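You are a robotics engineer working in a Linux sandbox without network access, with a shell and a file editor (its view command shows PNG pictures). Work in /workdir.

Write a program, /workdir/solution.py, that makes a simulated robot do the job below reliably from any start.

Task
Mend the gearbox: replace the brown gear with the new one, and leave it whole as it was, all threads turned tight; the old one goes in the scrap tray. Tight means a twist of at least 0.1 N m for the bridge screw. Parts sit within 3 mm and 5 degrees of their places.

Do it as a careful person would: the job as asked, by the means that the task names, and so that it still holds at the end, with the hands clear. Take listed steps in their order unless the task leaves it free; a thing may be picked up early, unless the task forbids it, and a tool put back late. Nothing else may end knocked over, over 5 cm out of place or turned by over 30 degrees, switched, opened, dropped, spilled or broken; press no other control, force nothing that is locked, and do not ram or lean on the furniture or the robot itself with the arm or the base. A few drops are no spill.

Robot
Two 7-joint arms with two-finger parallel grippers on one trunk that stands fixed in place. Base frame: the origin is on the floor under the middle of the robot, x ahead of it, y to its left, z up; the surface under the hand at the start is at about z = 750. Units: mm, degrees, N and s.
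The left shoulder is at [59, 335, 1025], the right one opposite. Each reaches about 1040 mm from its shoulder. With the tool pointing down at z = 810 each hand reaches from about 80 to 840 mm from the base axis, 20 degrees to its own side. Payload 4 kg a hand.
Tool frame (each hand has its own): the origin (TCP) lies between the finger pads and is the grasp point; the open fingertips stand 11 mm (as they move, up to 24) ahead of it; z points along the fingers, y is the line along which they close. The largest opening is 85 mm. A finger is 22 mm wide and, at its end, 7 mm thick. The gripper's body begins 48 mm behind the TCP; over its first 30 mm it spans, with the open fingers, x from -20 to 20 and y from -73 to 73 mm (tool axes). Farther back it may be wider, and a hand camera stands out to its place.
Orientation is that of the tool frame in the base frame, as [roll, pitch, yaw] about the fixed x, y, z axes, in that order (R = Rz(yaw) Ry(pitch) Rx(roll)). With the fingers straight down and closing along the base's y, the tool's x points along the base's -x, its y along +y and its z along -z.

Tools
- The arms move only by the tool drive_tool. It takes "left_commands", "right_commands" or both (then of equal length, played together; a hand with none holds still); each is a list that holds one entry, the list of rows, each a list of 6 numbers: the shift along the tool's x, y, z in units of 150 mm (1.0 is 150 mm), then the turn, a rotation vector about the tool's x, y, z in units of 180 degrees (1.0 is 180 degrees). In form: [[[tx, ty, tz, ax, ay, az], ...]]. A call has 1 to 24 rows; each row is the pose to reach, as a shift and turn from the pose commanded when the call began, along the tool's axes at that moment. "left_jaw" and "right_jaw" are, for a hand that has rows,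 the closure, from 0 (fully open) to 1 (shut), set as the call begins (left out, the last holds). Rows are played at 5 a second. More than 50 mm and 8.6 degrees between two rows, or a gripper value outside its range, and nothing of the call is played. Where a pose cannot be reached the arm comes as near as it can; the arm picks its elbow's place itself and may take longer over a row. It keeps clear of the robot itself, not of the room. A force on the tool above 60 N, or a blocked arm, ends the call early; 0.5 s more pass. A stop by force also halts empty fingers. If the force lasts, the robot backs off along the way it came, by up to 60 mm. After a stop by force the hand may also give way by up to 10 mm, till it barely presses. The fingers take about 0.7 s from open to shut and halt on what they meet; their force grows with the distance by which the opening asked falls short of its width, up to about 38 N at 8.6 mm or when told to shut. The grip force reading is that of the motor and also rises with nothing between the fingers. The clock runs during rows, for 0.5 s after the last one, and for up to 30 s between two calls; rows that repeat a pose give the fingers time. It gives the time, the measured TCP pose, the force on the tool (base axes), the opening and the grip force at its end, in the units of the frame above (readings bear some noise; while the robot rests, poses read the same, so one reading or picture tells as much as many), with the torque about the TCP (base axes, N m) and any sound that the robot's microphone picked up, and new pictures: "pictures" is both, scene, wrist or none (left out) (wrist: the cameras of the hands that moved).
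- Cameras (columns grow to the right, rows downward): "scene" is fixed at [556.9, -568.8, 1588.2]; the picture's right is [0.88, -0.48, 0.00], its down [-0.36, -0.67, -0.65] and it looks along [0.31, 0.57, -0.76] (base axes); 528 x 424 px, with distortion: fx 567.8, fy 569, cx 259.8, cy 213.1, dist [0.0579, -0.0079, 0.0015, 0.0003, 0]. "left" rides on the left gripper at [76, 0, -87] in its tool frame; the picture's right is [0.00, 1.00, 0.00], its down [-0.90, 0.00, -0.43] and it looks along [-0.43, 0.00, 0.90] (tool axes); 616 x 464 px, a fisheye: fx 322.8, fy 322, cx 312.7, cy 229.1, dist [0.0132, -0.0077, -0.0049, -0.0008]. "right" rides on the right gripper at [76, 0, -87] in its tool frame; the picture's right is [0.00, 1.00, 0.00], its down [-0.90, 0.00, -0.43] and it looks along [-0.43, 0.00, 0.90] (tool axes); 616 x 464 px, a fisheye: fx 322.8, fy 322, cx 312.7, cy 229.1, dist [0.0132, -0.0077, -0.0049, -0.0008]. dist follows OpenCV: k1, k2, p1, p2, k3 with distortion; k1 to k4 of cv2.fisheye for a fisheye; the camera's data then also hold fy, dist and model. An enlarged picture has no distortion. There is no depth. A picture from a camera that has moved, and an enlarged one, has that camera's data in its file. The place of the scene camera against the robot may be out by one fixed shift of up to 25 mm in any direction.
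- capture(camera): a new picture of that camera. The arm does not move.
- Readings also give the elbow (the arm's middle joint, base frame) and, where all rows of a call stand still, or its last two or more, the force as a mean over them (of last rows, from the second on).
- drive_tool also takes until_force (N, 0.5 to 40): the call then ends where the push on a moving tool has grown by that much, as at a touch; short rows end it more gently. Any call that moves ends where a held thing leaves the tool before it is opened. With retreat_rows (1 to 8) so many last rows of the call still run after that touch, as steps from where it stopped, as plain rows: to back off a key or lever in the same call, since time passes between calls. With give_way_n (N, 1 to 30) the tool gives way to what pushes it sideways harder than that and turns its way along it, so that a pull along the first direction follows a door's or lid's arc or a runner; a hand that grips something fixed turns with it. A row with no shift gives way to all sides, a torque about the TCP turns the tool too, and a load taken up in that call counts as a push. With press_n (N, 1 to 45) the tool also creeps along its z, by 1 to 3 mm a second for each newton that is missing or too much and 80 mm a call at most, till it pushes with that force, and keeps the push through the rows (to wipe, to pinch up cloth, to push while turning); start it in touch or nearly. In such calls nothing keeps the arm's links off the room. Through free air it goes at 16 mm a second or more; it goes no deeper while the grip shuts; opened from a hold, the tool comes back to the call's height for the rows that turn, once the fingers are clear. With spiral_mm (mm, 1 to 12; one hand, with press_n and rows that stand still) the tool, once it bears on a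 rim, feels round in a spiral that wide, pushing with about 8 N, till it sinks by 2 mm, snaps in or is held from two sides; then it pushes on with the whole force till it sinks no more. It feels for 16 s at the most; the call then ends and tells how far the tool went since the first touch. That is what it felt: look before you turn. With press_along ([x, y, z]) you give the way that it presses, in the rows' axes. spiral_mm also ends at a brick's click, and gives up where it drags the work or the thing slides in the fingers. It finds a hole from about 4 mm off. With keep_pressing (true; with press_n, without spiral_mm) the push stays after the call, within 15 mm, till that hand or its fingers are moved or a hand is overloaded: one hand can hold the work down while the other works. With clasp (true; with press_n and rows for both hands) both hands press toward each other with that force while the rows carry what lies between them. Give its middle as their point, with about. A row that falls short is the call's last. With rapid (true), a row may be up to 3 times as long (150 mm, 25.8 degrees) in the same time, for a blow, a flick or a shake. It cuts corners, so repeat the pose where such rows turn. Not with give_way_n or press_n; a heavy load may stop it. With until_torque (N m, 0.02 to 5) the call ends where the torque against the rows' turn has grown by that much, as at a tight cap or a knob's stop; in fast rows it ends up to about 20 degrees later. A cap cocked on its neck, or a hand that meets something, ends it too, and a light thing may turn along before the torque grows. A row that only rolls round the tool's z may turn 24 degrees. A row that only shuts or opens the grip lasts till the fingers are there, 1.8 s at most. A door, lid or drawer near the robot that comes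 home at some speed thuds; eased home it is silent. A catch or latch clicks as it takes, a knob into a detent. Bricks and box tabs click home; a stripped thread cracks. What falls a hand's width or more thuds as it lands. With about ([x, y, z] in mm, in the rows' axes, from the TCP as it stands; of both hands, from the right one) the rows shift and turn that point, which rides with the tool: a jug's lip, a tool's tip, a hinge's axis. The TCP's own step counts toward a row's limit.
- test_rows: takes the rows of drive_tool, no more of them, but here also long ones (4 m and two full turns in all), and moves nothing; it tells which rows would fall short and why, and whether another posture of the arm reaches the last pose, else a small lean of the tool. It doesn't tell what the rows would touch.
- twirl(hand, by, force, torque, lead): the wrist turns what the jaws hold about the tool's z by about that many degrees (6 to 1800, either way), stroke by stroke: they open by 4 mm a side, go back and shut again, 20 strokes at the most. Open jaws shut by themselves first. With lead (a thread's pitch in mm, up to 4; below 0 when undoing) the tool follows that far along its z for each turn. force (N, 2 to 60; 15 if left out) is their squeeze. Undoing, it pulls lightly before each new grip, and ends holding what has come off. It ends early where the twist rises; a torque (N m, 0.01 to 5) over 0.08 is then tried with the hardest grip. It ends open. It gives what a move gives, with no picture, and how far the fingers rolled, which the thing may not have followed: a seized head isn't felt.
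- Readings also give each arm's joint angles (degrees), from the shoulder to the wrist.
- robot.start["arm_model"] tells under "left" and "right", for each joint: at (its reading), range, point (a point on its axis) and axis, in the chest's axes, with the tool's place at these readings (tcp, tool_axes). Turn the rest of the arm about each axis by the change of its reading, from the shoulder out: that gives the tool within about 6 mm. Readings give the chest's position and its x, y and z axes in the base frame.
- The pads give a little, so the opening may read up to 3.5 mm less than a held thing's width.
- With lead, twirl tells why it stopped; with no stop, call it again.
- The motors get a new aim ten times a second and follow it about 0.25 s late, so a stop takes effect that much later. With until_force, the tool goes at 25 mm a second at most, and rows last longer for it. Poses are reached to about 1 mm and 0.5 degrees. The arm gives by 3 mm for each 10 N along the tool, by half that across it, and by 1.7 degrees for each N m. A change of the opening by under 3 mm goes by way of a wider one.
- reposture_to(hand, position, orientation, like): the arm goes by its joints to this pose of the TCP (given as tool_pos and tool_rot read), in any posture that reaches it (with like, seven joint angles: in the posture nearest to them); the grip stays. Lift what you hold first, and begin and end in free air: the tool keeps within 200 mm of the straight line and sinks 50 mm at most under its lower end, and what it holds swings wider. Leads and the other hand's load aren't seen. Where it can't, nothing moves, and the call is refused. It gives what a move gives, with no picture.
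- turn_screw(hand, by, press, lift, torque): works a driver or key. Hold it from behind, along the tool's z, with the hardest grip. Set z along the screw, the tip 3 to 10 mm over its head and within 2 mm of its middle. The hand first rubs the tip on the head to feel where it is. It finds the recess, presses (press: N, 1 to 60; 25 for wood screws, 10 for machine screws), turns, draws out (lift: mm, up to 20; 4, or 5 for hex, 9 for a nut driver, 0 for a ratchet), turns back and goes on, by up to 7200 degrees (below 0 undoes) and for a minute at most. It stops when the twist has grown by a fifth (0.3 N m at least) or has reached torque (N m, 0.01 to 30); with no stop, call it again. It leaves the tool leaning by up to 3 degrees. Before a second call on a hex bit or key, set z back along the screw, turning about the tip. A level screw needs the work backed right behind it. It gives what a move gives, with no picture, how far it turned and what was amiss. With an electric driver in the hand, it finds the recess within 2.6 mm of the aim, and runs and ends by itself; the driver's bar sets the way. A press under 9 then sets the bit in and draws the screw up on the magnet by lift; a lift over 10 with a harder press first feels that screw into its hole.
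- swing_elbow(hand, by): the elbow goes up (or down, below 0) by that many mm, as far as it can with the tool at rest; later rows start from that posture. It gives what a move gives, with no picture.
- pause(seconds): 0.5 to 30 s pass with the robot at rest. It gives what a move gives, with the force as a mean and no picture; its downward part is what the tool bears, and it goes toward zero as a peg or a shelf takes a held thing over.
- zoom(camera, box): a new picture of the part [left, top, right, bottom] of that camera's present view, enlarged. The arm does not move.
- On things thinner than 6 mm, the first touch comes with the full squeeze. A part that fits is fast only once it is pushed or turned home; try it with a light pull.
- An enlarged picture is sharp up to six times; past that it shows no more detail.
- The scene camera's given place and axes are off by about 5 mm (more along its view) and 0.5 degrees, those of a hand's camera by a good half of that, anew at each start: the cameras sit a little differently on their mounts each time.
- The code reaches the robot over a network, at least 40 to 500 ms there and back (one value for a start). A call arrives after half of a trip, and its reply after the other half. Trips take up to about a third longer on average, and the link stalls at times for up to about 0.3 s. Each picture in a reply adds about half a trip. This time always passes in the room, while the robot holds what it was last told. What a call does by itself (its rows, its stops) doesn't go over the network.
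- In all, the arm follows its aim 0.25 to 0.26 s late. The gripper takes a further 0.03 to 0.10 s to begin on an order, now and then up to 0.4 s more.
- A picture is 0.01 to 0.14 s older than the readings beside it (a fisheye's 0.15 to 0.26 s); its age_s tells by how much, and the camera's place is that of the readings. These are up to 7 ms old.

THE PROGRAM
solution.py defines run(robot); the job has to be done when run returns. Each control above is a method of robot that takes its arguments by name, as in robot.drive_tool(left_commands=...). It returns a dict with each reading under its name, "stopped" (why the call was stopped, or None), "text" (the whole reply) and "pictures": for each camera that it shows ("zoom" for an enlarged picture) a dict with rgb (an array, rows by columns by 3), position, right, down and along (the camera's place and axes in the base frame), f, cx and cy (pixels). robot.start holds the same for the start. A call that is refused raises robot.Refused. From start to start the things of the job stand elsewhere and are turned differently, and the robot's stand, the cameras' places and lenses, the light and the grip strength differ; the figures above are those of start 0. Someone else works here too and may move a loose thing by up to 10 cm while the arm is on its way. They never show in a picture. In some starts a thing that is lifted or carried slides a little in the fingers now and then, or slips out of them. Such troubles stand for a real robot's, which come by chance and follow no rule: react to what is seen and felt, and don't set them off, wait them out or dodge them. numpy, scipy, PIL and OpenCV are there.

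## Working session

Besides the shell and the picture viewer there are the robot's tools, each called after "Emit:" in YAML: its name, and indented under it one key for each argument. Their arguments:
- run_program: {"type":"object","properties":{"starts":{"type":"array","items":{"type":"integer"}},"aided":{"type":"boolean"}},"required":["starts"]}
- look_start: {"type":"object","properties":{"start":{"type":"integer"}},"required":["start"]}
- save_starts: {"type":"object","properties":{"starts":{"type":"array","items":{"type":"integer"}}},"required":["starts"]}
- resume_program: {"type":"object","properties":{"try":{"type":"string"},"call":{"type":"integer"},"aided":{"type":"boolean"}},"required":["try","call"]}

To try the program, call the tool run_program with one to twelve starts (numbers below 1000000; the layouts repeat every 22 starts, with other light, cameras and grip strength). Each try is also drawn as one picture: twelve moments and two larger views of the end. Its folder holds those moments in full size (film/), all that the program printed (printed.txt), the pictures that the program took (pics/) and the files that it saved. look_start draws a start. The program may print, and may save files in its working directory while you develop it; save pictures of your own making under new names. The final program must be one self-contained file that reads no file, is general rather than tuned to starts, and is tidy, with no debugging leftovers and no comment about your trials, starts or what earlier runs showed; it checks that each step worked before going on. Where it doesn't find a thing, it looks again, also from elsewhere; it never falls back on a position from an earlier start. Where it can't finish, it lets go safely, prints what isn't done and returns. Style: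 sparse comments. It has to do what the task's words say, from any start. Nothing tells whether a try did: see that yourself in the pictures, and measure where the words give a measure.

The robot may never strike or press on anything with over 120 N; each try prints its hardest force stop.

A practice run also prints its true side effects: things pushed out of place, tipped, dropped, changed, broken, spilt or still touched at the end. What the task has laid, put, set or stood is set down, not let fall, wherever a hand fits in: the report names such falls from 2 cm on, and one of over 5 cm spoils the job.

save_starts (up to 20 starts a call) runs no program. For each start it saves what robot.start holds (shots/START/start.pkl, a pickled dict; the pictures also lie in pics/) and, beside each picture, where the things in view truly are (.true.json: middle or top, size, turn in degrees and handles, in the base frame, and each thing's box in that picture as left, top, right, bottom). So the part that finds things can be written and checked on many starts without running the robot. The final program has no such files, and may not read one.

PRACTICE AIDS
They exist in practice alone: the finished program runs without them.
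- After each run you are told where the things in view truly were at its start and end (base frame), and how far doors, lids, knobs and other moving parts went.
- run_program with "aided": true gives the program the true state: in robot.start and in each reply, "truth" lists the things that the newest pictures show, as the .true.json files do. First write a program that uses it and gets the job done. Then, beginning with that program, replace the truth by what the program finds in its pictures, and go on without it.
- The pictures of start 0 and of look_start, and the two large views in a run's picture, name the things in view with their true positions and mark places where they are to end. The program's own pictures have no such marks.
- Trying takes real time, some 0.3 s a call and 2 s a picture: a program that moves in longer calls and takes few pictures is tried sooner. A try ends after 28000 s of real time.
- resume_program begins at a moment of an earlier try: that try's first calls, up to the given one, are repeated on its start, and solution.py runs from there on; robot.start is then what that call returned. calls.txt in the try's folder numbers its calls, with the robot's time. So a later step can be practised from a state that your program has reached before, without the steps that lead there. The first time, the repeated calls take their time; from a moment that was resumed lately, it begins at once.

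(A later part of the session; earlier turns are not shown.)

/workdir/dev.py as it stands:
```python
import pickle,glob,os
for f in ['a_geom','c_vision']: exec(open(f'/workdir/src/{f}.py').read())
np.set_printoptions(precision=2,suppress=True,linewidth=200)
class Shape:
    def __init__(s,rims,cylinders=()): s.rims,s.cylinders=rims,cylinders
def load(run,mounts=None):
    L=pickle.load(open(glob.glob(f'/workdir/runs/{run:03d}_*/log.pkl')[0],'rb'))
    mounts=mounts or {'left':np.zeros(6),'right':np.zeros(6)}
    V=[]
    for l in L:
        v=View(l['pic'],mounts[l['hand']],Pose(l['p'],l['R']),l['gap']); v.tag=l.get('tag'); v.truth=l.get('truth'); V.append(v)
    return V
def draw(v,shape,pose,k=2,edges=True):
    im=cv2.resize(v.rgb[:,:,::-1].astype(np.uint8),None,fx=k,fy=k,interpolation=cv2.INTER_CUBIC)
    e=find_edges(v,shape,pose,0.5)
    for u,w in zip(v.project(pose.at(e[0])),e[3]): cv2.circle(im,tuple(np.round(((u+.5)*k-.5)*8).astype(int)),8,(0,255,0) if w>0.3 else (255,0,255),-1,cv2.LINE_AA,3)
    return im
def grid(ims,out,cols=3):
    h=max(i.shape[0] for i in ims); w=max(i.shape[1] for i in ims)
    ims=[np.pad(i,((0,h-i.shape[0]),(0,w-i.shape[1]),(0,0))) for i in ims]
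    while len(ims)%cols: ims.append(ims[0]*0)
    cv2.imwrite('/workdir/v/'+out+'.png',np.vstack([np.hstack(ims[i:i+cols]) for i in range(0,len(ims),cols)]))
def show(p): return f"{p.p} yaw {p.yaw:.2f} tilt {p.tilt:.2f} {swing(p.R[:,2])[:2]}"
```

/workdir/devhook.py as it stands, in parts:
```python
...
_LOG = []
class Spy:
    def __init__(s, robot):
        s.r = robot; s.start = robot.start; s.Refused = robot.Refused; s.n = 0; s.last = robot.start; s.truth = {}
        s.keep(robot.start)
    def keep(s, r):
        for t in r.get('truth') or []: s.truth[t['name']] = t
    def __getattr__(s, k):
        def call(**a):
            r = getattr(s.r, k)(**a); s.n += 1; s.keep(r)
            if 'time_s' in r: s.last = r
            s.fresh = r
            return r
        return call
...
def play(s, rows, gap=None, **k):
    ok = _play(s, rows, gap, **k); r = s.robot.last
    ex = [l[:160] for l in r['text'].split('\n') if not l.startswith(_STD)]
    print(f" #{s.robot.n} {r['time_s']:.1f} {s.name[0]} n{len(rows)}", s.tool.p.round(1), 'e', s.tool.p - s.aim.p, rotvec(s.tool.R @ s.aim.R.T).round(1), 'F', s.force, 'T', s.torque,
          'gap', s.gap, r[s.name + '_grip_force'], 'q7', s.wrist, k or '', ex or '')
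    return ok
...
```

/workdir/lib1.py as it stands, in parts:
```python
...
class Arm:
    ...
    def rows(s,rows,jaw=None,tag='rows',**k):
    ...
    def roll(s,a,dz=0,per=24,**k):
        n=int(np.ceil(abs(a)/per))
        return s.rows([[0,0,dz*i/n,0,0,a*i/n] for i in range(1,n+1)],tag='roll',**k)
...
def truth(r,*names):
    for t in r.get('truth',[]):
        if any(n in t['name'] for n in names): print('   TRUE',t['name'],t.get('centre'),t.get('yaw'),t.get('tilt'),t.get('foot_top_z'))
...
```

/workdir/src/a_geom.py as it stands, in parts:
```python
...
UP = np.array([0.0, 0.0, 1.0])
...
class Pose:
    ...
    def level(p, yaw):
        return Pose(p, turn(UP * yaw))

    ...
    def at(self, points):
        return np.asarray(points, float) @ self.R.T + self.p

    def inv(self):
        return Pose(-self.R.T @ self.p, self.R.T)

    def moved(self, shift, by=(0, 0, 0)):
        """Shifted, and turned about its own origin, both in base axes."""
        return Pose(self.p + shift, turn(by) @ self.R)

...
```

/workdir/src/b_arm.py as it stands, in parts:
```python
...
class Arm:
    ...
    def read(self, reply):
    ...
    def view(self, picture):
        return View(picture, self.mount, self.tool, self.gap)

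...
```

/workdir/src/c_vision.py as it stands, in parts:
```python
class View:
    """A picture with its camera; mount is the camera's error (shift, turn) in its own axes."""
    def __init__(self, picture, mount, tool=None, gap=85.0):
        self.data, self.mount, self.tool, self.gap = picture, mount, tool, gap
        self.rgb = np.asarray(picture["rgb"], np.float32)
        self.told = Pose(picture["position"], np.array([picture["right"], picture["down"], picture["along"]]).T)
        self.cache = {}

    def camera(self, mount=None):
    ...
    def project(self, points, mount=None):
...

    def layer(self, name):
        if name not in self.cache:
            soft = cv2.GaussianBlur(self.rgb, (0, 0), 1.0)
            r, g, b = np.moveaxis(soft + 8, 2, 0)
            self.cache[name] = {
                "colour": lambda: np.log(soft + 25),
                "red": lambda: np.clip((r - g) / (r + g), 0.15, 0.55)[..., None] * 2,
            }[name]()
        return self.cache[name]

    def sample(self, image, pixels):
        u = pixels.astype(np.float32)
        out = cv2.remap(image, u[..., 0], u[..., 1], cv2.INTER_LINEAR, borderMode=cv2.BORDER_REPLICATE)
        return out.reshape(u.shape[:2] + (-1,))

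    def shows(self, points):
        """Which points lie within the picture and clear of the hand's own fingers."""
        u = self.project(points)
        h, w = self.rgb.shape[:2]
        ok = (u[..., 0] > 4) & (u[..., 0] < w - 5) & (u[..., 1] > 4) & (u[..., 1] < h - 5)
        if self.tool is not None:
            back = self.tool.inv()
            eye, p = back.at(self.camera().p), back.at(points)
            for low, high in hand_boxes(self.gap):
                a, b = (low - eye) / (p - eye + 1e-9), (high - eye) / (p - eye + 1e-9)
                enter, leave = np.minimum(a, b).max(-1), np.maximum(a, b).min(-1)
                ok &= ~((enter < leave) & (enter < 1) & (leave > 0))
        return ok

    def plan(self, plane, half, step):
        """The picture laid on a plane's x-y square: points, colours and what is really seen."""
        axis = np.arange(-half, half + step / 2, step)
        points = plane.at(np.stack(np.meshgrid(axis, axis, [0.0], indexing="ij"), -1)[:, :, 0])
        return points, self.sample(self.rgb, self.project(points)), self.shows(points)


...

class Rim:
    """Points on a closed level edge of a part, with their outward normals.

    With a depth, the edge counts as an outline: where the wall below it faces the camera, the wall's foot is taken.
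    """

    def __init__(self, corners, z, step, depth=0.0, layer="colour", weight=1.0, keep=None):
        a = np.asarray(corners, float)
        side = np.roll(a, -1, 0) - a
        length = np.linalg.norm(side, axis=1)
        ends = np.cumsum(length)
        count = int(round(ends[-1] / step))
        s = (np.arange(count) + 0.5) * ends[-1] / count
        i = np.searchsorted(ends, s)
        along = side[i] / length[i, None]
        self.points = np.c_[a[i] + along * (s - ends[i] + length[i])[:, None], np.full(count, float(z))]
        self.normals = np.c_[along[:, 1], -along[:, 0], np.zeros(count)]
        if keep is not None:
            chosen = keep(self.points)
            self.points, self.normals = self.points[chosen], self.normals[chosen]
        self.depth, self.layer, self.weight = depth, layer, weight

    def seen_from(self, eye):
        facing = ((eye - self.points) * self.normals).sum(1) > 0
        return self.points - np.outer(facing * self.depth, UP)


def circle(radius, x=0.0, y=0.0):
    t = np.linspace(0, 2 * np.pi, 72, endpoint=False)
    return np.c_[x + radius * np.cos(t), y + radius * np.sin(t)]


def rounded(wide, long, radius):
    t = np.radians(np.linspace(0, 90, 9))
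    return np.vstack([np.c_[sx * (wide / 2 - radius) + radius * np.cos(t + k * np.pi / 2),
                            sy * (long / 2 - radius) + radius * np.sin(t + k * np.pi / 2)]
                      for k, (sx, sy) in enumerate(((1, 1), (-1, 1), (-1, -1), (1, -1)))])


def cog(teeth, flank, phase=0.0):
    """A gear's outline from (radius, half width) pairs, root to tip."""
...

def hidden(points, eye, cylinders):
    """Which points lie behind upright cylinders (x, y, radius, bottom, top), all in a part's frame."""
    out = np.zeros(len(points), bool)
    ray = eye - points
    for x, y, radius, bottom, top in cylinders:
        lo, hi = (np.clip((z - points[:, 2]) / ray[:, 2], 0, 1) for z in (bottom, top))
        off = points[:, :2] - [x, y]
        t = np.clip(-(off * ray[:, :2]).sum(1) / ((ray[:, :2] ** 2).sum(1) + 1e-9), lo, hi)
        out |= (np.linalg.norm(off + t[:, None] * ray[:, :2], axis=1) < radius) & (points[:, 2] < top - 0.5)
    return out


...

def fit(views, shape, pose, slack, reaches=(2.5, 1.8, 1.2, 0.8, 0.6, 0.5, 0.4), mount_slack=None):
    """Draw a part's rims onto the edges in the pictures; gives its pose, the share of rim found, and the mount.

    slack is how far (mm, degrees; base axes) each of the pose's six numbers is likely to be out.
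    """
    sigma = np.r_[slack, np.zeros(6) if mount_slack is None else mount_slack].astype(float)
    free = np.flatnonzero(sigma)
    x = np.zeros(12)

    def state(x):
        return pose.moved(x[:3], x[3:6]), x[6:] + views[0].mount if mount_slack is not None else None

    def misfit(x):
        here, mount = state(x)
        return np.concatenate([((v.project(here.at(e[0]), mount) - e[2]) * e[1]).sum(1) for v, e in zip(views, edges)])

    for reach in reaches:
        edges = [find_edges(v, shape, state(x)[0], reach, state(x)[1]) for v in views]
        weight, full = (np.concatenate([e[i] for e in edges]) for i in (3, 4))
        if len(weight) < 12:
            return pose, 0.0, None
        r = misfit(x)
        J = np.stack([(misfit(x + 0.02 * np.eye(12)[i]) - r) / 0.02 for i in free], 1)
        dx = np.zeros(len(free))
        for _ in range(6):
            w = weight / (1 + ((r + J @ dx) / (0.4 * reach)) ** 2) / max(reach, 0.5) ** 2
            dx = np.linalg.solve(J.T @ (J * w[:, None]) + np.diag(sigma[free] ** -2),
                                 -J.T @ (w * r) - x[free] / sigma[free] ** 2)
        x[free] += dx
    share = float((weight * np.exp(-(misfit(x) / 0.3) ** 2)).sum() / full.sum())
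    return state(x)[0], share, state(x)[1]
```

```bash
cd /workdir; sed -i 's/^    print(f" #/    note(f" #/; s/^        print(f" #/        note(f" #/' devhook.py
python - <<'E'
s=open('/workdir/devhook.py').read()
s=s.replace("class Spy:","_OUT = open('log.txt', 'w')\ndef note(*a): print(*a, file=_OUT, flush=True)\nclass Spy:")
s=s.replace("'q7', s.wrist,","'q', np.round(r[s.name + '_joint angles'][4:]).astype(int),")
open('/workdir/devhook.py','w').write(s)
s=open('/workdir/dev.py').read()
s+='''
def pics(name,own=False):
    mounts={'left':np.zeros(6),'right':np.zeros(6)}; V=[]
    for f in sorted(glob.glob(glob.glob(f'/workdir/runs/{name}')[0]+'/pic[0-9]*.pkl')):
        l=pickle.load(open(f,'rb')); v=View(l['pic'],l['mount'] if own else mounts[l['hand']],Pose(l['p'],l['R']),l['gap']); v.hand=l['hand']
        v.truth={t['name']:t for t in l['truth'] or []}; V.append(v)
    return V
def bgr(v): return v.rgb[:,:,::-1].astype(np.uint8)
'''
open('/workdir/dev.py','w').write(s)
E
python -c "
from dev import *
ims=[]
for n in ('010_start2','010_start17','010_start19'):
    V=pics(n); ims+=[cv2.resize(bgr(V[i]),(400,400),interpolation=cv2.INTER_AREA) for i in (1,2,3,5,12)]
grid(ims,'a',5)
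"
```

```text
(no output)
```

View /workdir/v/a.png

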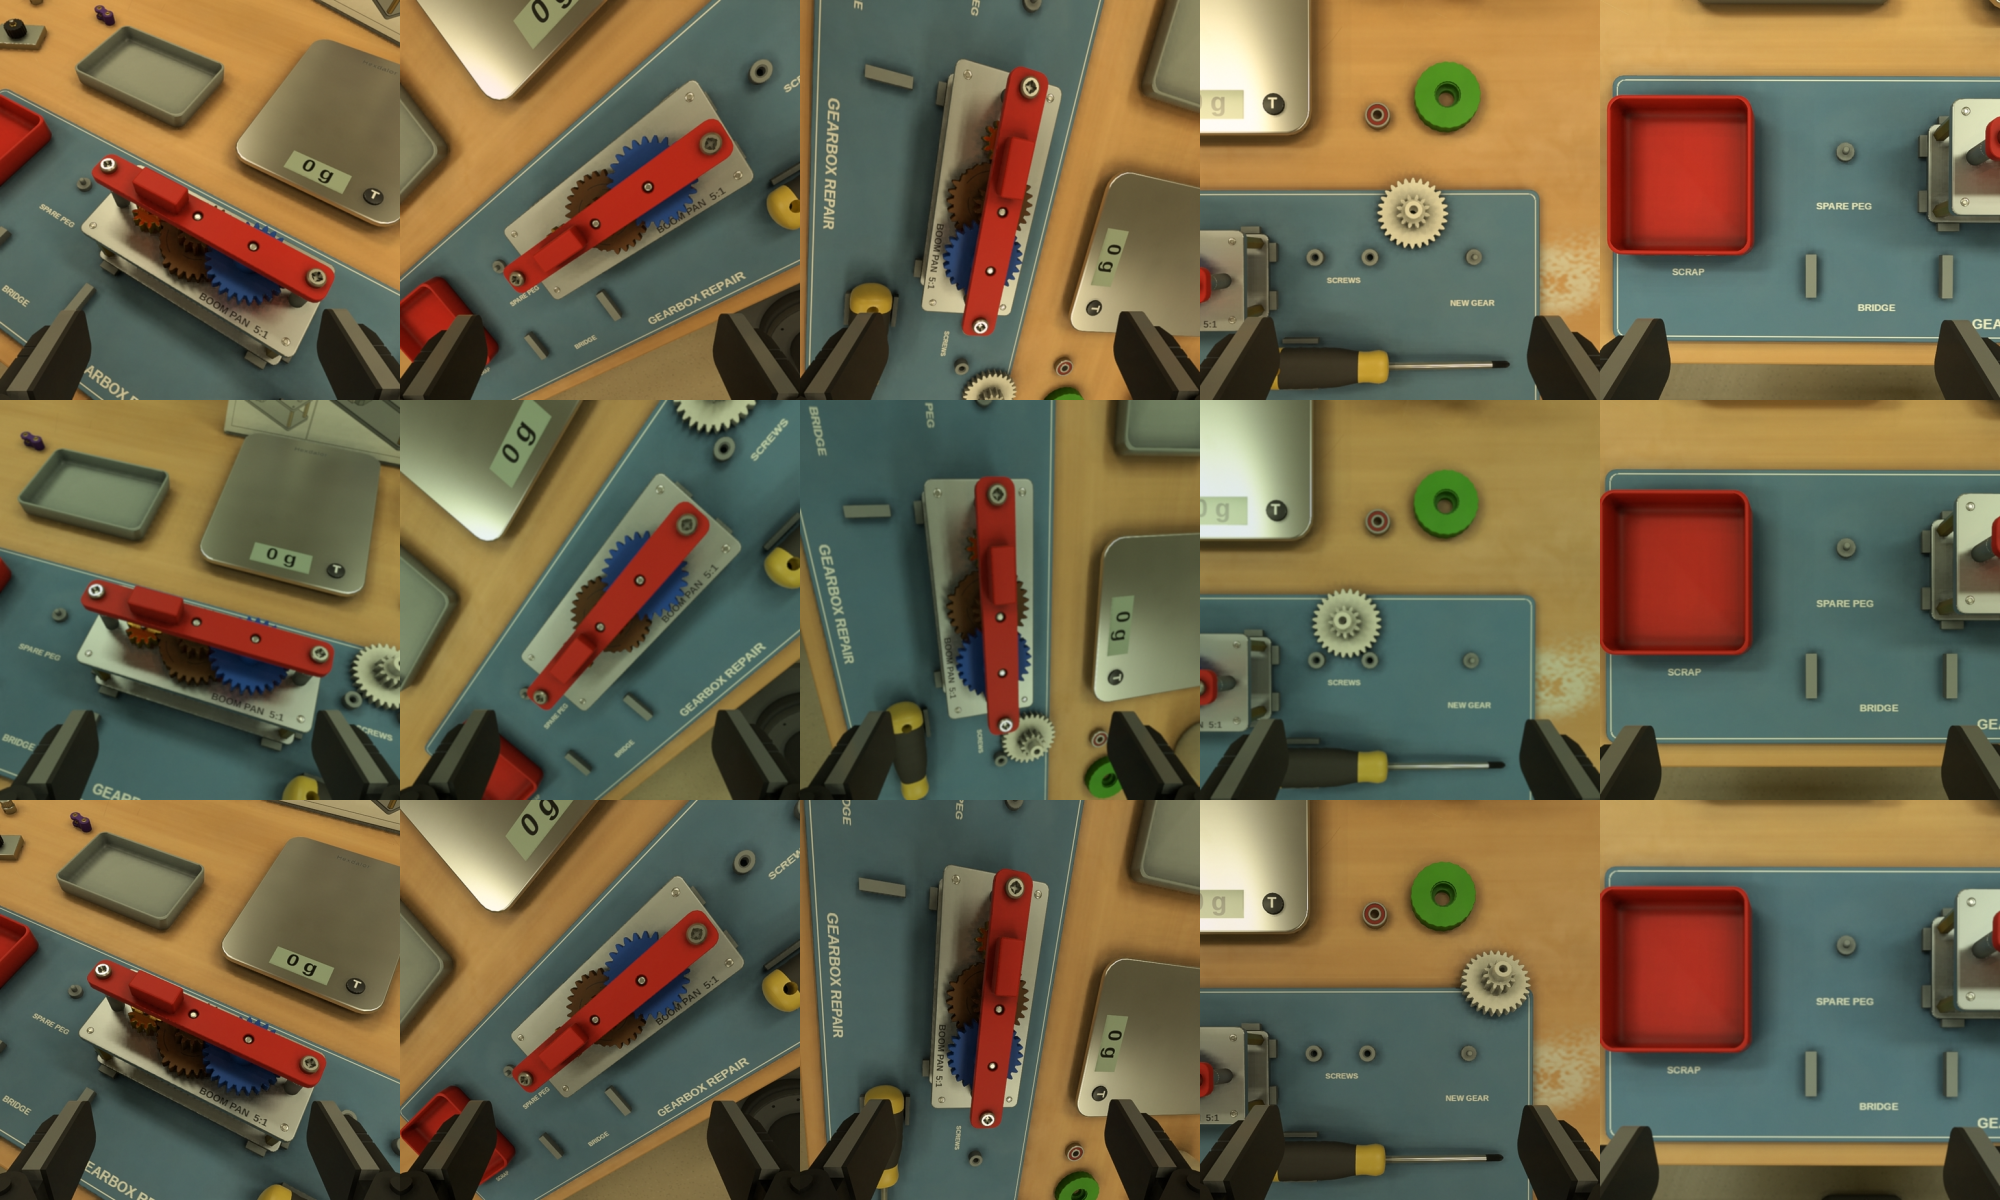

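```bash
cd /workdir; python - <<'E'
s=open('src/c_vision.py').read()
a=s.index('    def layer(self, name):'); b=s.index('    def shows(self')
s=s[:a]+'''    def sample(self, pixels):
        u = pixels.astype(np.float32)
        return cv2.remap(self.rgb, u[..., 0], u[..., 1], cv2.INTER_LINEAR, borderMode=cv2.BORDER_REPLICATE)

'''+s[b:]
s=s.replace('self.rgb = np.asarray(picture["rgb"], np.float32)','self.rgb = cv2.GaussianBlur(np.asarray(picture["rgb"], np.float32), (0, 0), 0.8)')
s=s.replace("        self.cache = {}\n","")
s=s.replace("self.sample(self.rgb, self.project(points))","self.sample(self.project(points))")
a=s.index('class Rim:'); b=s.index('def circle(')
s=s[:a]+'''class Rim:
    """Points on a closed level edge of a part, with their outward normals.

    tint weighs the colours so that the inside is the brighter side; without it any step in colour counts.
    Where the wall under the edge faces the camera, the edge is taken depth lower, or left out if depth is None.
    """

    def __init__(self, corners, z, step, tint=None, depth=0.0, hole=False, keep=None):
        a = np.asarray(corners, float)
        side = np.roll(a, -1, 0) - a
        length = np.linalg.norm(side, axis=1)
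        ends = np.cumsum(length)
        count = int(round(ends[-1] / step))
        s = (np.arange(count) + 0.5) * ends[-1] / count
        i = np.searchsorted(ends, s)
        along = side[i] / length[i, None]
        self.points = np.c_[a[i] + along * (s - ends[i] + length[i])[:, None], np.full(count, float(z))]
        self.normals = np.c_[along[:, 1], -along[:, 0], np.zeros(count)] * (-1 if hole else 1)
        if keep is not None:
            chosen = keep(self.points)
            self.points, self.normals = self.points[chosen], self.normals[chosen]
        self.tint, self.depth = tint, depth

    def seen_from(self, eye):
        facing = ((eye - self.points) * self.normals).sum(1) > 0
        if self.depth is None:
            return self.points[~facing], self.normals[~facing]
        return self.points - np.outer(facing * self.depth, UP), self.normals


'''+s[b:]
a=s.index('def hidden('); b=s.index('def fit(')
s=s[:a]+'''class Shape:
    """Rims, and the upright cylinders (x, y, radius, bottom, top) that may hide them."""

    def __init__(self, rims, cylinders=()):
        self.rims, self.cylinders = list(rims), list(cylinders)

    def hides(self, points, eye):
        out = np.zeros(len(points), bool)
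        ray = eye - points
        for x, y, radius, bottom, top in self.cylinders:
            lo, hi = (np.clip((z - points[:, 2]) / ray[:, 2], 0, 1) for z in (bottom, top))
            off = points[:, :2] - [x, y]
            t = np.clip(-(off * ray[:, :2]).sum(1) / ((ray[:, :2] ** 2).sum(1) + 1e-9), lo, hi)
            out |= (np.linalg.norm(off + t[:, None] * ray[:, :2], axis=1) < radius) & (points[:, 2] < top - 0.5)
        return out


def find_edges(view, shape, pose, reach, mount=None, others=()):
    """For each visible rim point: the point, the normal in the picture (mm per pixel), the edge's pixel, a weight."""
    camera = view.camera(mount).p
    eye = pose.inv().at(camera)
    found = [(np.zeros((0, 3)), np.zeros((0, 2)), np.zeros((0, 2)), np.zeros(0))]
    for rim in shape.rims:
        local, normals = rim.seen_from(eye)
        ok = view.shows(pose.at(local)) & ~shape.hides(local, eye)
        for other, place in others:
            ok &= ~other.hides((place.inv() @ pose).at(local), place.inv().at(camera))
        if not ok.any():
            continue
        local, normals = local[ok], normals[ok]
        u = view.project(pose.at(local), mount)
        tangent = view.project(pose.at(local + 0.1 * np.cross(UP, normals)), mount) - u
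        n = np.c_[tangent[:, 1], -tangent[:, 0]] / (np.linalg.norm(tangent, axis=1)[:, None] + 1e-9)
        n *= np.sign(((view.project(pose.at(local + 0.1 * normals), mount) - u) * n).sum(1))[:, None]
        per_mm = view.data["f"] / np.linalg.norm(local - eye, axis=1).mean()
        span = max(reach * per_mm, 2.0)
        s = np.arange(-np.ceil(span) - 1.5, np.ceil(span) + 2, 0.5)
        profile = view.sample(u[:, None] + s[None, :, None] * n[:, None])
        step, s = profile[:, :-4] - profile[:, 4:], s[2:-2]
        edge = np.linalg.norm(step, axis=2) / 1.7 if rim.tint is None else np.maximum(step @ rim.tint, 0)
        peak = (edge[:, 1:-1] >= edge[:, :-2]) & (edge[:, 1:-1] > edge[:, 2:])
        merit = peak * np.sqrt(edge[:, 1:-1]) * np.exp(-(s[1:-1] / span) ** 2)
        k, i = merit.argmax(1) + 1, np.arange(len(u))
        a, b, c = edge[i, k - 1], edge[i, k], edge[i, k + 1]
        offset = s[k] + 0.25 * np.clip((a - c) / np.minimum(a - 2 * b + c, -1e-9), -1, 1)
        found.append((local, n / per_mm, u + offset[:, None] * n, (merit.max(1) > 0) * b ** 2 / (b ** 2 + 5.0 ** 2)))
    return tuple(np.concatenate(part) for part in zip(*found))


'''+s[b:]
s=s.replace("mount_slack=None):","mount_slack=None, others=()):")
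s=s.replace("edges = [find_edges(v, shape, state(x)[0], reach, state(x)[1]) for v in views]","edges = [find_edges(v, shape, state(x)[0], reach, state(x)[1], others) for v in views]")
s=s.replace("weight, full = (np.concatenate([e[i] for e in edges]) for i in (3, 4))","weight = np.concatenate([e[3] for e in edges])")
s=s.replace("float((weight * np.exp(-(misfit(x) / 0.3) ** 2)).sum() / full.sum())","float((weight * np.exp(-(misfit(x) / 0.35) ** 2)).mean())")
open('src/c_vision.py','w').write(s)
s=open('dev.py').read()
s=s.replace("""class Shape:
    def __init__(s,rims,cylinders=()): s.rims,s.cylinders=rims,cylinders
""","")
s=s.replace("for f in ['a_geom','c_vision']: exec(open(f'/workdir/src/{f}.py').read())","for f in sorted(glob.glob('/workdir/src/[a-d]*.py')): exec(open(f).read())")
open('dev.py','w').write(s)
E
cat > t2.py <<'E'
from dev import *
RED=np.array([1,-1,0.]); MET=np.array([1,0,0.])
P0=dict(bw=22,bl=162,br=6,bd=6,pw=70,pl=170,pr=4,pz=-39,hr=3.3,sr=5.5,sz=4,sd=4)
def mk(p):
    rims=[Rim(rounded(p['bw'],p['bl'],p['br']),0,2,RED,p['bd']),Rim(rounded(p['pw'],p['pl'],p['pr']),p['pz'],2,MET,None)]
    rims+=[Rim(circle(p['hr'],0,y),0,1,RED,0,hole=True) for y in (4,-34)]
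    rims+=[Rim(circle(p['sr'],0,y),p['sz'],1.5,-RED,p['sd']) for y in (72,-72)]
    cyl=[(0,y,6,0,4) for y in (72,-72)]+[(0,y,8.5,0,12) for y in (21,30,39)]+[(0,y,12,-6,0) for y in range(-70,71,10)]+[(0,4,30,-37,-29),(0,-34,28,-27,-19)]
    return Shape(rims,cyl)
sets=[]
for n,C in (('010_start2',(696,78)),('010_start17',(696,-122)),('010_start19',(646,-22)),('010_start14',(646,-72))):
    V=pics(n)
    for idx in ((1,2,3,4),(8,9,10,11)):
        if n=='010_start14' and idx[0]==1: idx=(2,3,4)
        sets.append(([V[i] for i in idx],Pose.level([*C,849],0)))
def go(p,verbose=False,coarse=False):
    sh=mk(p); out=[]
    for k,(views,pose) in enumerate(sets):
        q,s,m=fit(views,sh,pose,[10,10,10,0,0,5],(6,5,4,3,2,1.5,1,.7,.5,.4,.4) if coarse else (.7,.5,.4),[4,4,4,.4,.4,.4])
        if verbose: print(show(q),round(s,3),m)
        if coarse: views[0].mount[:]=m; sets[k]=(views,q)
        out.append(s)
    return np.mean(out)
if __name__=='__main__':
    go(P0,True,True); p=dict(P0); best=go(p)
    for st in (1,.5,.25,.12):
        for k in p:
            for d in (st,-st):
                while True:
                    q=dict(p); q[k]+=d; s=go(q)
                    if s>best+3e-4: p,best=q,s
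                    else: break
        go(p,False,True); best=go(p); print(best,{k:round(v,2) for k,v in p.items()})
    go(p,True,True)
    views,q=sets[2]; grid([draw(v,mk(p),q,1.5) for v in views],'a',2)
E
time python t2.py
```

```text
[696.1   78.81 848.69] yaw -0.17 tilt 0.00 [0. 0.] 0.537 [ 1.86 -0.1   5.01  0.23 -0.46  0.31]
[697.05  76.28 847.78] yaw -0.08 tilt 0.00 [0. 0.] 0.553 [-2.19  0.87 -2.36 -0.52  0.28 -0.14]
[ 696.3  -122.2   848.04] yaw 0.32 tilt 0.00 [0. 0.] 0.504 [-0.83 -2.04 -2.15  0.21 -0.06 -0.44]
[ 695.09 -122.03  847.51] yaw -0.09 tilt 0.00 [0. 0.] 0.494 [-2.12 -2.42  4.98 -0.35  0.9  -0.05]
[646.41 -22.6  849.41] yaw 0.12 tilt 0.00 [0. 0.] 0.559 [ 3.1   0.37 -3.59 -0.61 -0.54 -0.27]
[645.12 -23.02 847.72] yaw -0.59 tilt 0.00 [0. 0.] 0.513 [-1.21  0.37  6.48 -0.26  0.41  0.42]
[646.38 -71.8  845.83] yaw 0.54 tilt 0.00 [0. 0.] 0.54 [ 0.06 -2.14  8.01  0.15 -0.19 -0.78]
[646.82 -70.91 848.46] yaw 0.23 tilt 0.00 [0. 0.] 0.533 [-0.58 -4.77  4.63 -0.65  0.51 -0.16]
0.7476334395131669 {'bw': 22, 'bl': 163, 'br': 9, 'bd': 5, 'pw': 71, 'pl': 170, 'pr': 5, 'pz': -38, 'hr': 3.3, 'sr': 4.5, 'sz': 5, 'sd': 4}
0.754205540659642 {'bw': 22, 'bl': 163.5, 'br': 8.5, 'bd': 4.5, 'pw': 71, 'pl': 170, 'pr': 5, 'pz': -38, 'hr': 3.3, 'sr': 4.5, 'sz': 4.5, 'sd': 4}
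0.7730922436745202 {'bw': 22, 'bl': 163.0, 'br': 8.0, 'bd': 4.5, 'pw': 71, 'pl': 170, 'pr': 5, 'pz': -38.25, 'hr': 3.05, 'sr': 4.5, 'sz': 4.5, 'sd': 4}
0.7835563873919817 {'bw': 22, 'bl': 162.52, 'br': 7.88, 'bd': 4.5, 'pw': 71, 'pl': 170.12, 'pr': 5, 'pz': -38.37, 'hr': 3.05, 'sr': 4.62, 'sz': 4.14, 'sd': 4}
[696.13  78.67 848.07] yaw -0.66 tilt 0.00 [0. 0.] 0.793 [ 0.07 -0.46  4.76  0.08 -0.05  0.89]
[697.18  76.35 846.09] yaw -0.13 tilt 0.00 [0. 0.] 0.747 [ 0.12  2.13 -2.06 -0.19 -0.3  -0.2 ]
[ 696.32 -122.33  847.67] yaw -0.13 tilt 0.00 [0. 0.] 0.78 [-2.22 -2.21 -2.87  0.08  0.26  0.02]
[ 694.78 -121.72  847.03] yaw -0.37 tilt 0.00 [0. 0.] 0.676 [ 0.24 -1.05  4.   -0.11  0.3   0.14]
[646.42 -22.52 848.27] yaw -0.15 tilt 0.00 [0. 0.] 0.808 [ 0.46  1.75 -3.9  -0.31  0.07  0.09]
[645.05 -22.82 847.14] yaw -0.38 tilt 0.00 [0. 0.] 0.811 [ 0.86  0.53  5.78 -0.34 -0.1   0.11]
[646.39 -72.24 845.32] yaw 0.88 tilt 0.00 [0. 0.] 0.827 [-1.56 -2.85  7.55 -0.11  0.3  -1.08]
[646.52 -70.87 847.48] yaw 0.23 tilt 0.00 [0. 0.] 0.829 [ 2.46 -2.9   4.18 -0.26 -0.19 -0.24]
real	1m45.881s
user	1m45.797s
sys	0m0.204s
```

View /workdir/v/a.png

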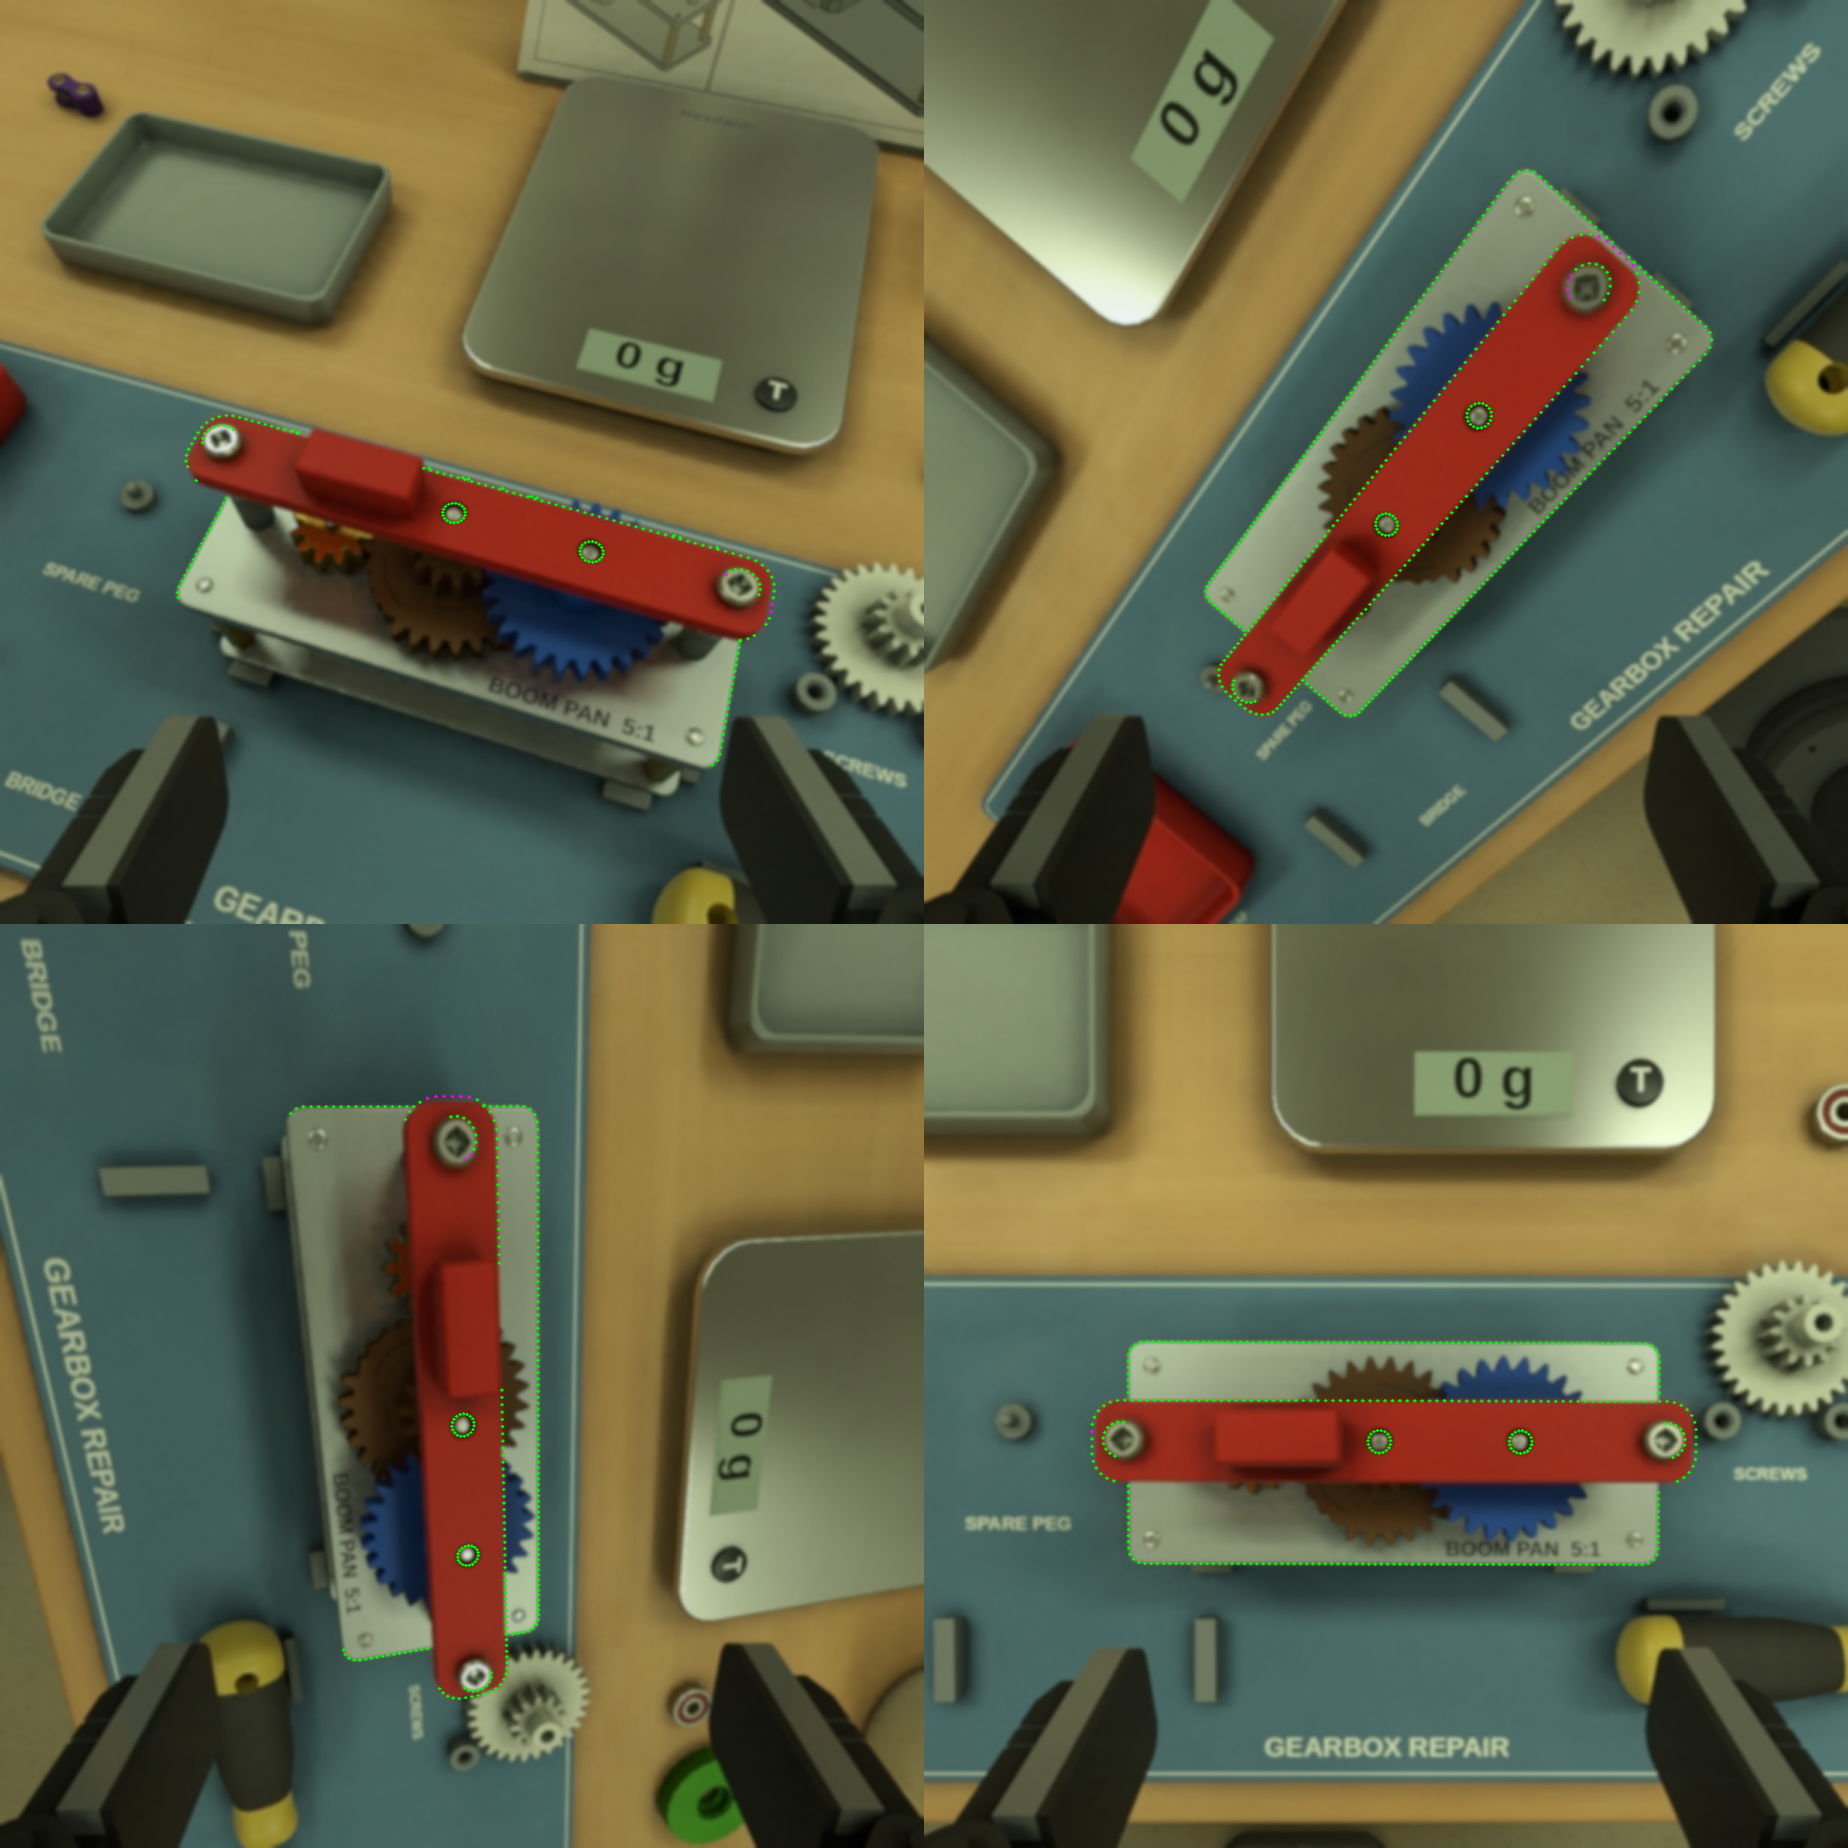

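```bash
cd /workdir; python - <<'E'
s=open('src/c_vision.py').read()
s=s.replace("""            out |= (np.linalg.norm(off + t[:, None] * ray[:, :2], axis=1) < radius) & (points[:, 2] < top - 0.5)
""","""            own = (np.linalg.norm(off, axis=1) < radius) & (points[:, 2] > bottom - 0.1)
            out |= (np.linalg.norm(off + t[:, None] * ray[:, :2], axis=1) < radius) & (points[:, 2] < top - 0.5) & ~own
""")
open('src/c_vision.py','w').write(s)
E
cat > t3.py <<'E'
from t2 import *
import sys
p={'bw': 22, 'bl': 162.5, 'br': 8, 'bd': 5, 'pw': 71, 'pl': 170.12, 'pr': 5, 'pz': -38.37, 'hr': 3.05, 'sr': 5.3, 'sz': 3.5, 'sd': 3.5}
def mk(p):
    rims=[Rim(rounded(p['bw'],p['bl'],p['br']),0,2,RED,p['bd']),Rim(rounded(p['pw'],p['pl'],p['pr']),p['pz'],2,MET,None)]
    rims+=[Rim(circle(p['hr'],0,y),0,1,RED,0,hole=True) for y in (4,-34)]
    cyl=[(0,y,6,0,4) for y in (72,-72)]+[(0,y,8.5,0,12) for y in (21,30,39)]+[(0,y,12.5,-6,0) for y in range(-70,71,5)]+[(0,4,30,-37,-29),(0,-34,28,-27,-19)]
    return Shape(rims,cyl)
import t2; t2.mk=mk
go(p,False,True)
keys=['bw','bl','br','bd','pw','pl','pr','pz']
def solve(useF,perview,fix):
  global p
  for it in range(6):
    sh=mk(p); rows=[];rs=[];ws=[]; nv=sum(len(s[0]) for s in sets); N=len(keys)+11*len(sets)+6*nv; vi=0
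    for k,(views,pose) in enumerate(sets):
        for v in views:
            for ri,rim in enumerate(sh.rims):
                loc,n,u,w=find_edges(v,Shape([rim],sh.cylinders),pose,0.6)
                if not len(w): continue
                f=lambda P,m=None:((v.project(P,m)-u)*n).sum(1)
                r=f(pose.at(loc)); J=np.zeros((len(r),N))
                nn=rim.normals[np.argmin(np.linalg.norm(rim.points[None,:,:2]-loc[:,None,:2],axis=2),1)]
                gn=(f(pose.at(loc+.01*nn))-r)/.01; gz=(f(pose.at(loc+.01*UP))-r)/.01; ax,ay=abs(nn[:,0]),abs(nn[:,1])
                if ri<2:
                    J[:,4*ri]=gn*ax/2; J[:,4*ri+1]=gn*ay/2; J[:,4*ri+2]=gn*(1-ax-ay); J[:,4*ri+3]=gz if ri else -gz*(loc[:,2]<-1)
                o=len(keys)+11*k
                for i in range(3): J[:,o+i]=(f(pose.at(loc)+.01*np.eye(3)[i])-r)/.01
                J[:,o+3]=(f(pose.moved(0,UP*.01).at(loc))-r)/.01
                for i in range(6): J[:,o+4+i]=J[:,N-6*nv+6*vi+i]=(f(pose.at(loc),v.mount+.01*np.eye(6)[i])-r)/.01
                J[:,o+10]=((v.project(pose.at(loc))-[v.data['cx'],v.data['cy']])*n).sum(1)/100
                rows.append(J);rs.append(r);ws.append(w/(1+(r/.25)**2))
            vi+=1
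    J=np.vstack(rows);r=np.concatenate(rs);w=np.concatenate(ws)
    sig=np.r_[[1e-4 if k in fix else 5 for k in keys],np.tile([20,20,20,5,5,5,5,1,1,1,2 if useF else 1e-5],len(sets)),np.tile([perview]*3+[perview/5]*3,nv)]
    for k in fix: p[k]=fix[k]
    x=np.linalg.solve(J.T@(J*w[:,None])/.15**2+np.diag(sig**-2.),-J.T@(w*r)/.15**2)
    for i,k in enumerate(keys): p[k]+=x[i]
    for k,(views,pose) in enumerate(sets):
        d=x[len(keys)+11*k:][:11]; sets[k]=(views,pose.moved(d[:3],UP*d[3])); views[0].mount[:]+=d[4:10]
        for v in views: v.data['f']*=1+d[10]/100; v.fs=getattr(v,'fs',0)+d[10]; v.data.pop('fy',None)
  print({k:round(float(v),2) for k,v in p.items()},'rms',np.sqrt((w*(r+J@x)**2).sum()/w.sum()))
  for views,pose in sets: print(show(pose),views[0].mount,round(views[0].fs,2))
  if perview>.01: print(x[-6*nv:].reshape(-1,6)[:8])
solve(False,1e-4,{})
solve(True,1e-4,{})
solve(True,0.3,{})
E
time python t3.py
```

```text
{'bw': 21.92, 'bl': 162.04, 'br': 6.34, 'bd': 5.14, 'pw': 71.59, 'pl': 171.54, 'pr': 5.05, 'pz': -39.2, 'hr': 3.05, 'sr': 5.3, 'sz': 3.5, 'sd': 3.5} rms 0.13601850984865718
[696.18  78.65 848.4 ] yaw -0.60 tilt 0.00 [0. 0.] [ 0.25 -0.42  3.4   0.07 -0.08  0.82] 0.0
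[697.04  76.35 847.12] yaw 0.10 tilt 0.00 [0. 0.] [ 0.08  2.65 -4.05 -0.16 -0.25 -0.43] -0.0
[ 696.44 -122.32  847.81] yaw 0.03 tilt 0.00 [0. 0.] [-2.35 -2.11 -4.18  0.1   0.31 -0.13] 0.0
[ 694.82 -121.78  847.38] yaw -0.33 tilt 0.00 [0. 0.] [-0.07 -1.15  2.56 -0.16  0.37  0.12] 0.0
[646.49 -22.57 848.44] yaw 0.05 tilt 0.00 [0. 0.] [ 0.36  1.76 -5.13 -0.34  0.12 -0.09] -0.0
[645.14 -22.85 847.33] yaw -0.40 tilt 0.00 [0. 0.] [ 0.79  0.57  4.52 -0.36 -0.09  0.13] 0.0
[646.42 -72.27 845.6 ] yaw 1.04 tilt 0.00 [0. 0.] [-1.82 -2.46  6.22 -0.05  0.37 -1.23] 0.0
[646.55 -70.87 847.87] yaw 0.20 tilt 0.00 [0. 0.] [ 2.38 -2.81  2.72 -0.26 -0.18 -0.2 ] -0.0
{'bw': 21.91, 'bl': 162.04, 'br': 6.31, 'bd': 5.17, 'pw': 71.6, 'pl': 171.55, 'pr': 5.04, 'pz': -39.23, 'hr': 3.05, 'sr': 5.3, 'sz': 3.5, 'sd': 3.5} rms 0.13341801746049423
[696.18  78.67 848.35] yaw -0.60 tilt 0.00 [0. 0.] [ 0.28 -0.33  2.46  0.09 -0.1   0.83] 0.48
[697.06  76.38 847.33] yaw 0.00 tilt 0.00 [0. 0.] [ 0.08  2.32 -1.2  -0.23 -0.28 -0.34] -1.44
[ 696.41 -122.3   847.68] yaw 0.01 tilt 0.00 [0. 0.] [-2.4  -1.87 -6.66  0.15  0.3  -0.1 ] 1.22
[ 694.82 -121.79  847.29] yaw -0.36 tilt 0.00 [0. 0.] [-0.   -1.02  1.24 -0.13  0.36  0.14] 0.7
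[646.5  -22.58 848.56] yaw 0.05 tilt 0.00 [0. 0.] [ 0.42  1.57 -3.71 -0.38  0.11 -0.09] -0.72
[645.12 -22.86 847.26] yaw -0.40 tilt 0.00 [0. 0.] [ 0.8   0.7   3.37 -0.32 -0.08  0.13] 0.62
[646.41 -72.24 845.53] yaw 0.98 tilt 0.00 [0. 0.] [-1.87 -2.37  5.06 -0.03  0.37 -1.17] 0.58
[646.55 -70.87 847.89] yaw 0.19 tilt 0.00 [0. 0.] [ 2.36 -2.8   2.67 -0.26 -0.18 -0.19] 0.03
{'bw': 21.93, 'bl': 162.34, 'br': 6.32, 'bd': 5.19, 'pw': 71.71, 'pl': 171.86, 'pr': 5.07, 'pz': -39.39, 'hr': 3.05, 'sr': 5.3, 'sz': 3.5, 'sd': 3.5} rms 0.10990297770971001
[696.18  78.35 848.17] yaw -0.21 tilt 0.00 [0. 0.] [ 0.22 -0.67  3.5   0.    0.    0.46] -0.03
[697.47  76.29 846.34] yaw -0.02 tilt 0.00 [0. 0.] [ 0.03  2.18 -3.7  -0.21 -0.25 -0.3 ] 0.02
[ 696.87 -122.4   847.05] yaw -0.03 tilt 0.00 [0. 0.] [-2.23 -2.18 -5.74  0.16  0.3  -0.08] 1.0
[ 695.27 -122.1   846.44] yaw 0.21 tilt 0.00 [0. 0.] [-0.36 -1.28  2.42 -0.12  0.51 -0.39] 0.47
[646.47 -22.54 848.46] yaw -0.26 tilt 0.00 [0. 0.] [ 0.74  1.8  -5.2  -0.35 -0.    0.21] -0.08
[645.04 -22.68 846.83] yaw -0.20 tilt 0.00 [0. 0.] [ 0.3   0.81  3.92 -0.31  0.03 -0.03] 0.44
[645.9  -71.93 848.26] yaw 0.11 tilt 0.00 [0. 0.] [-1.84 -1.51  3.3   0.05  0.18 -0.34] 0.05
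[646.84 -70.98 846.86] yaw 0.22 tilt 0.00 [0. 0.] [ 2.15 -2.95  2.93 -0.24 -0.12 -0.2 ] 0.24
[[-0.08 -0.13  0.18 -0.05 -0.04  0.  ]
 [ 0.25 -0.24  0.07  0.02  0.04  0.01]
 [ 0.06  0.21 -0.25  0.   -0.05 -0.04]
 [-0.22  0.16  0.    0.03  0.06  0.02]
 [ 0.07  0.03  0.13 -0.07  0.01  0.02]
 [ 0.04 -0.02  0.12  0.03  0.02 -0.01]
 [ 0.04 -0.01 -0.02 -0.01 -0.04 -0.01]
 [-0.15 -0.   -0.22  0.05  0.02 -0.  ]]
real	0m10.070s
user	0m11.953s
sys	0m0.377s
```

```bash
cd /workdir; cat > t4.py <<'E'
from dev import *
V9=load(9);V8=load(8)
def pl(v,p,half=32,step=0.08):
    return v.plan(p,half,step)[1][::-1,::-1,::-1].astype(np.uint8).copy()
def over(im,c,half=32,step=.08):
    q=np.c_[(half-c[:,1])/step,(half-c[:,0])/step]; cv2.polylines(im,[np.round(q*8).astype(np.int32)],True,(0,255,0),1,cv2.LINE_AA,3); return im
WH=[(25.5,1.8),(27,1.65),(28,1.3),(29.5,.55)]; PI=[(9.5,1.3),(11.3,1.5),(12.3,1.2),(13.5,.55)]
ims=[]
for n,i in (('010_start2',6),):
    V=pics(n); t=V[i].truth['new gear']; print(t)
    best=None
    for ph in np.arange(0,12.8,1.5):
      for dx in (-3,0,3):
       for dy in (-3,0,3):
        r=fit([V[i]],Shape([Rim(cog(28,WH),0,1,None,None)]),Pose.level(np.array(t['centre'])+[dx,dy,-7],ph),[5,5,5,0,0,10])
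        if best is None or r[1]>best[1]: best=r
    p=best[0]; print(show(p),best[1],t['yaw']%(360/28))
    ims.append(over(pl(V[i],p),cog(28,WH)))
    im=pl(V[i],p.moved(UP*12),16,.04); ims.append(over(im,cog(12,PI,t['yaw']-p.yaw),16,.04))
grid(ims,'a',2)
E
python t4.py
```

```text
{'name': 'new gear', 'centre': [749.0, -130.0, 773.0], 'size': [59.0, 59.0, 30.0], 'yaw': -104.0, 'tilt': 0, 'foot_top_z': [758.0, 788.0]}
[ 748.3  -129.41  770.09] yaw -0.48 tilt 0.00 [0. 0.] 0.9489870931641919 11.714285714285719
```

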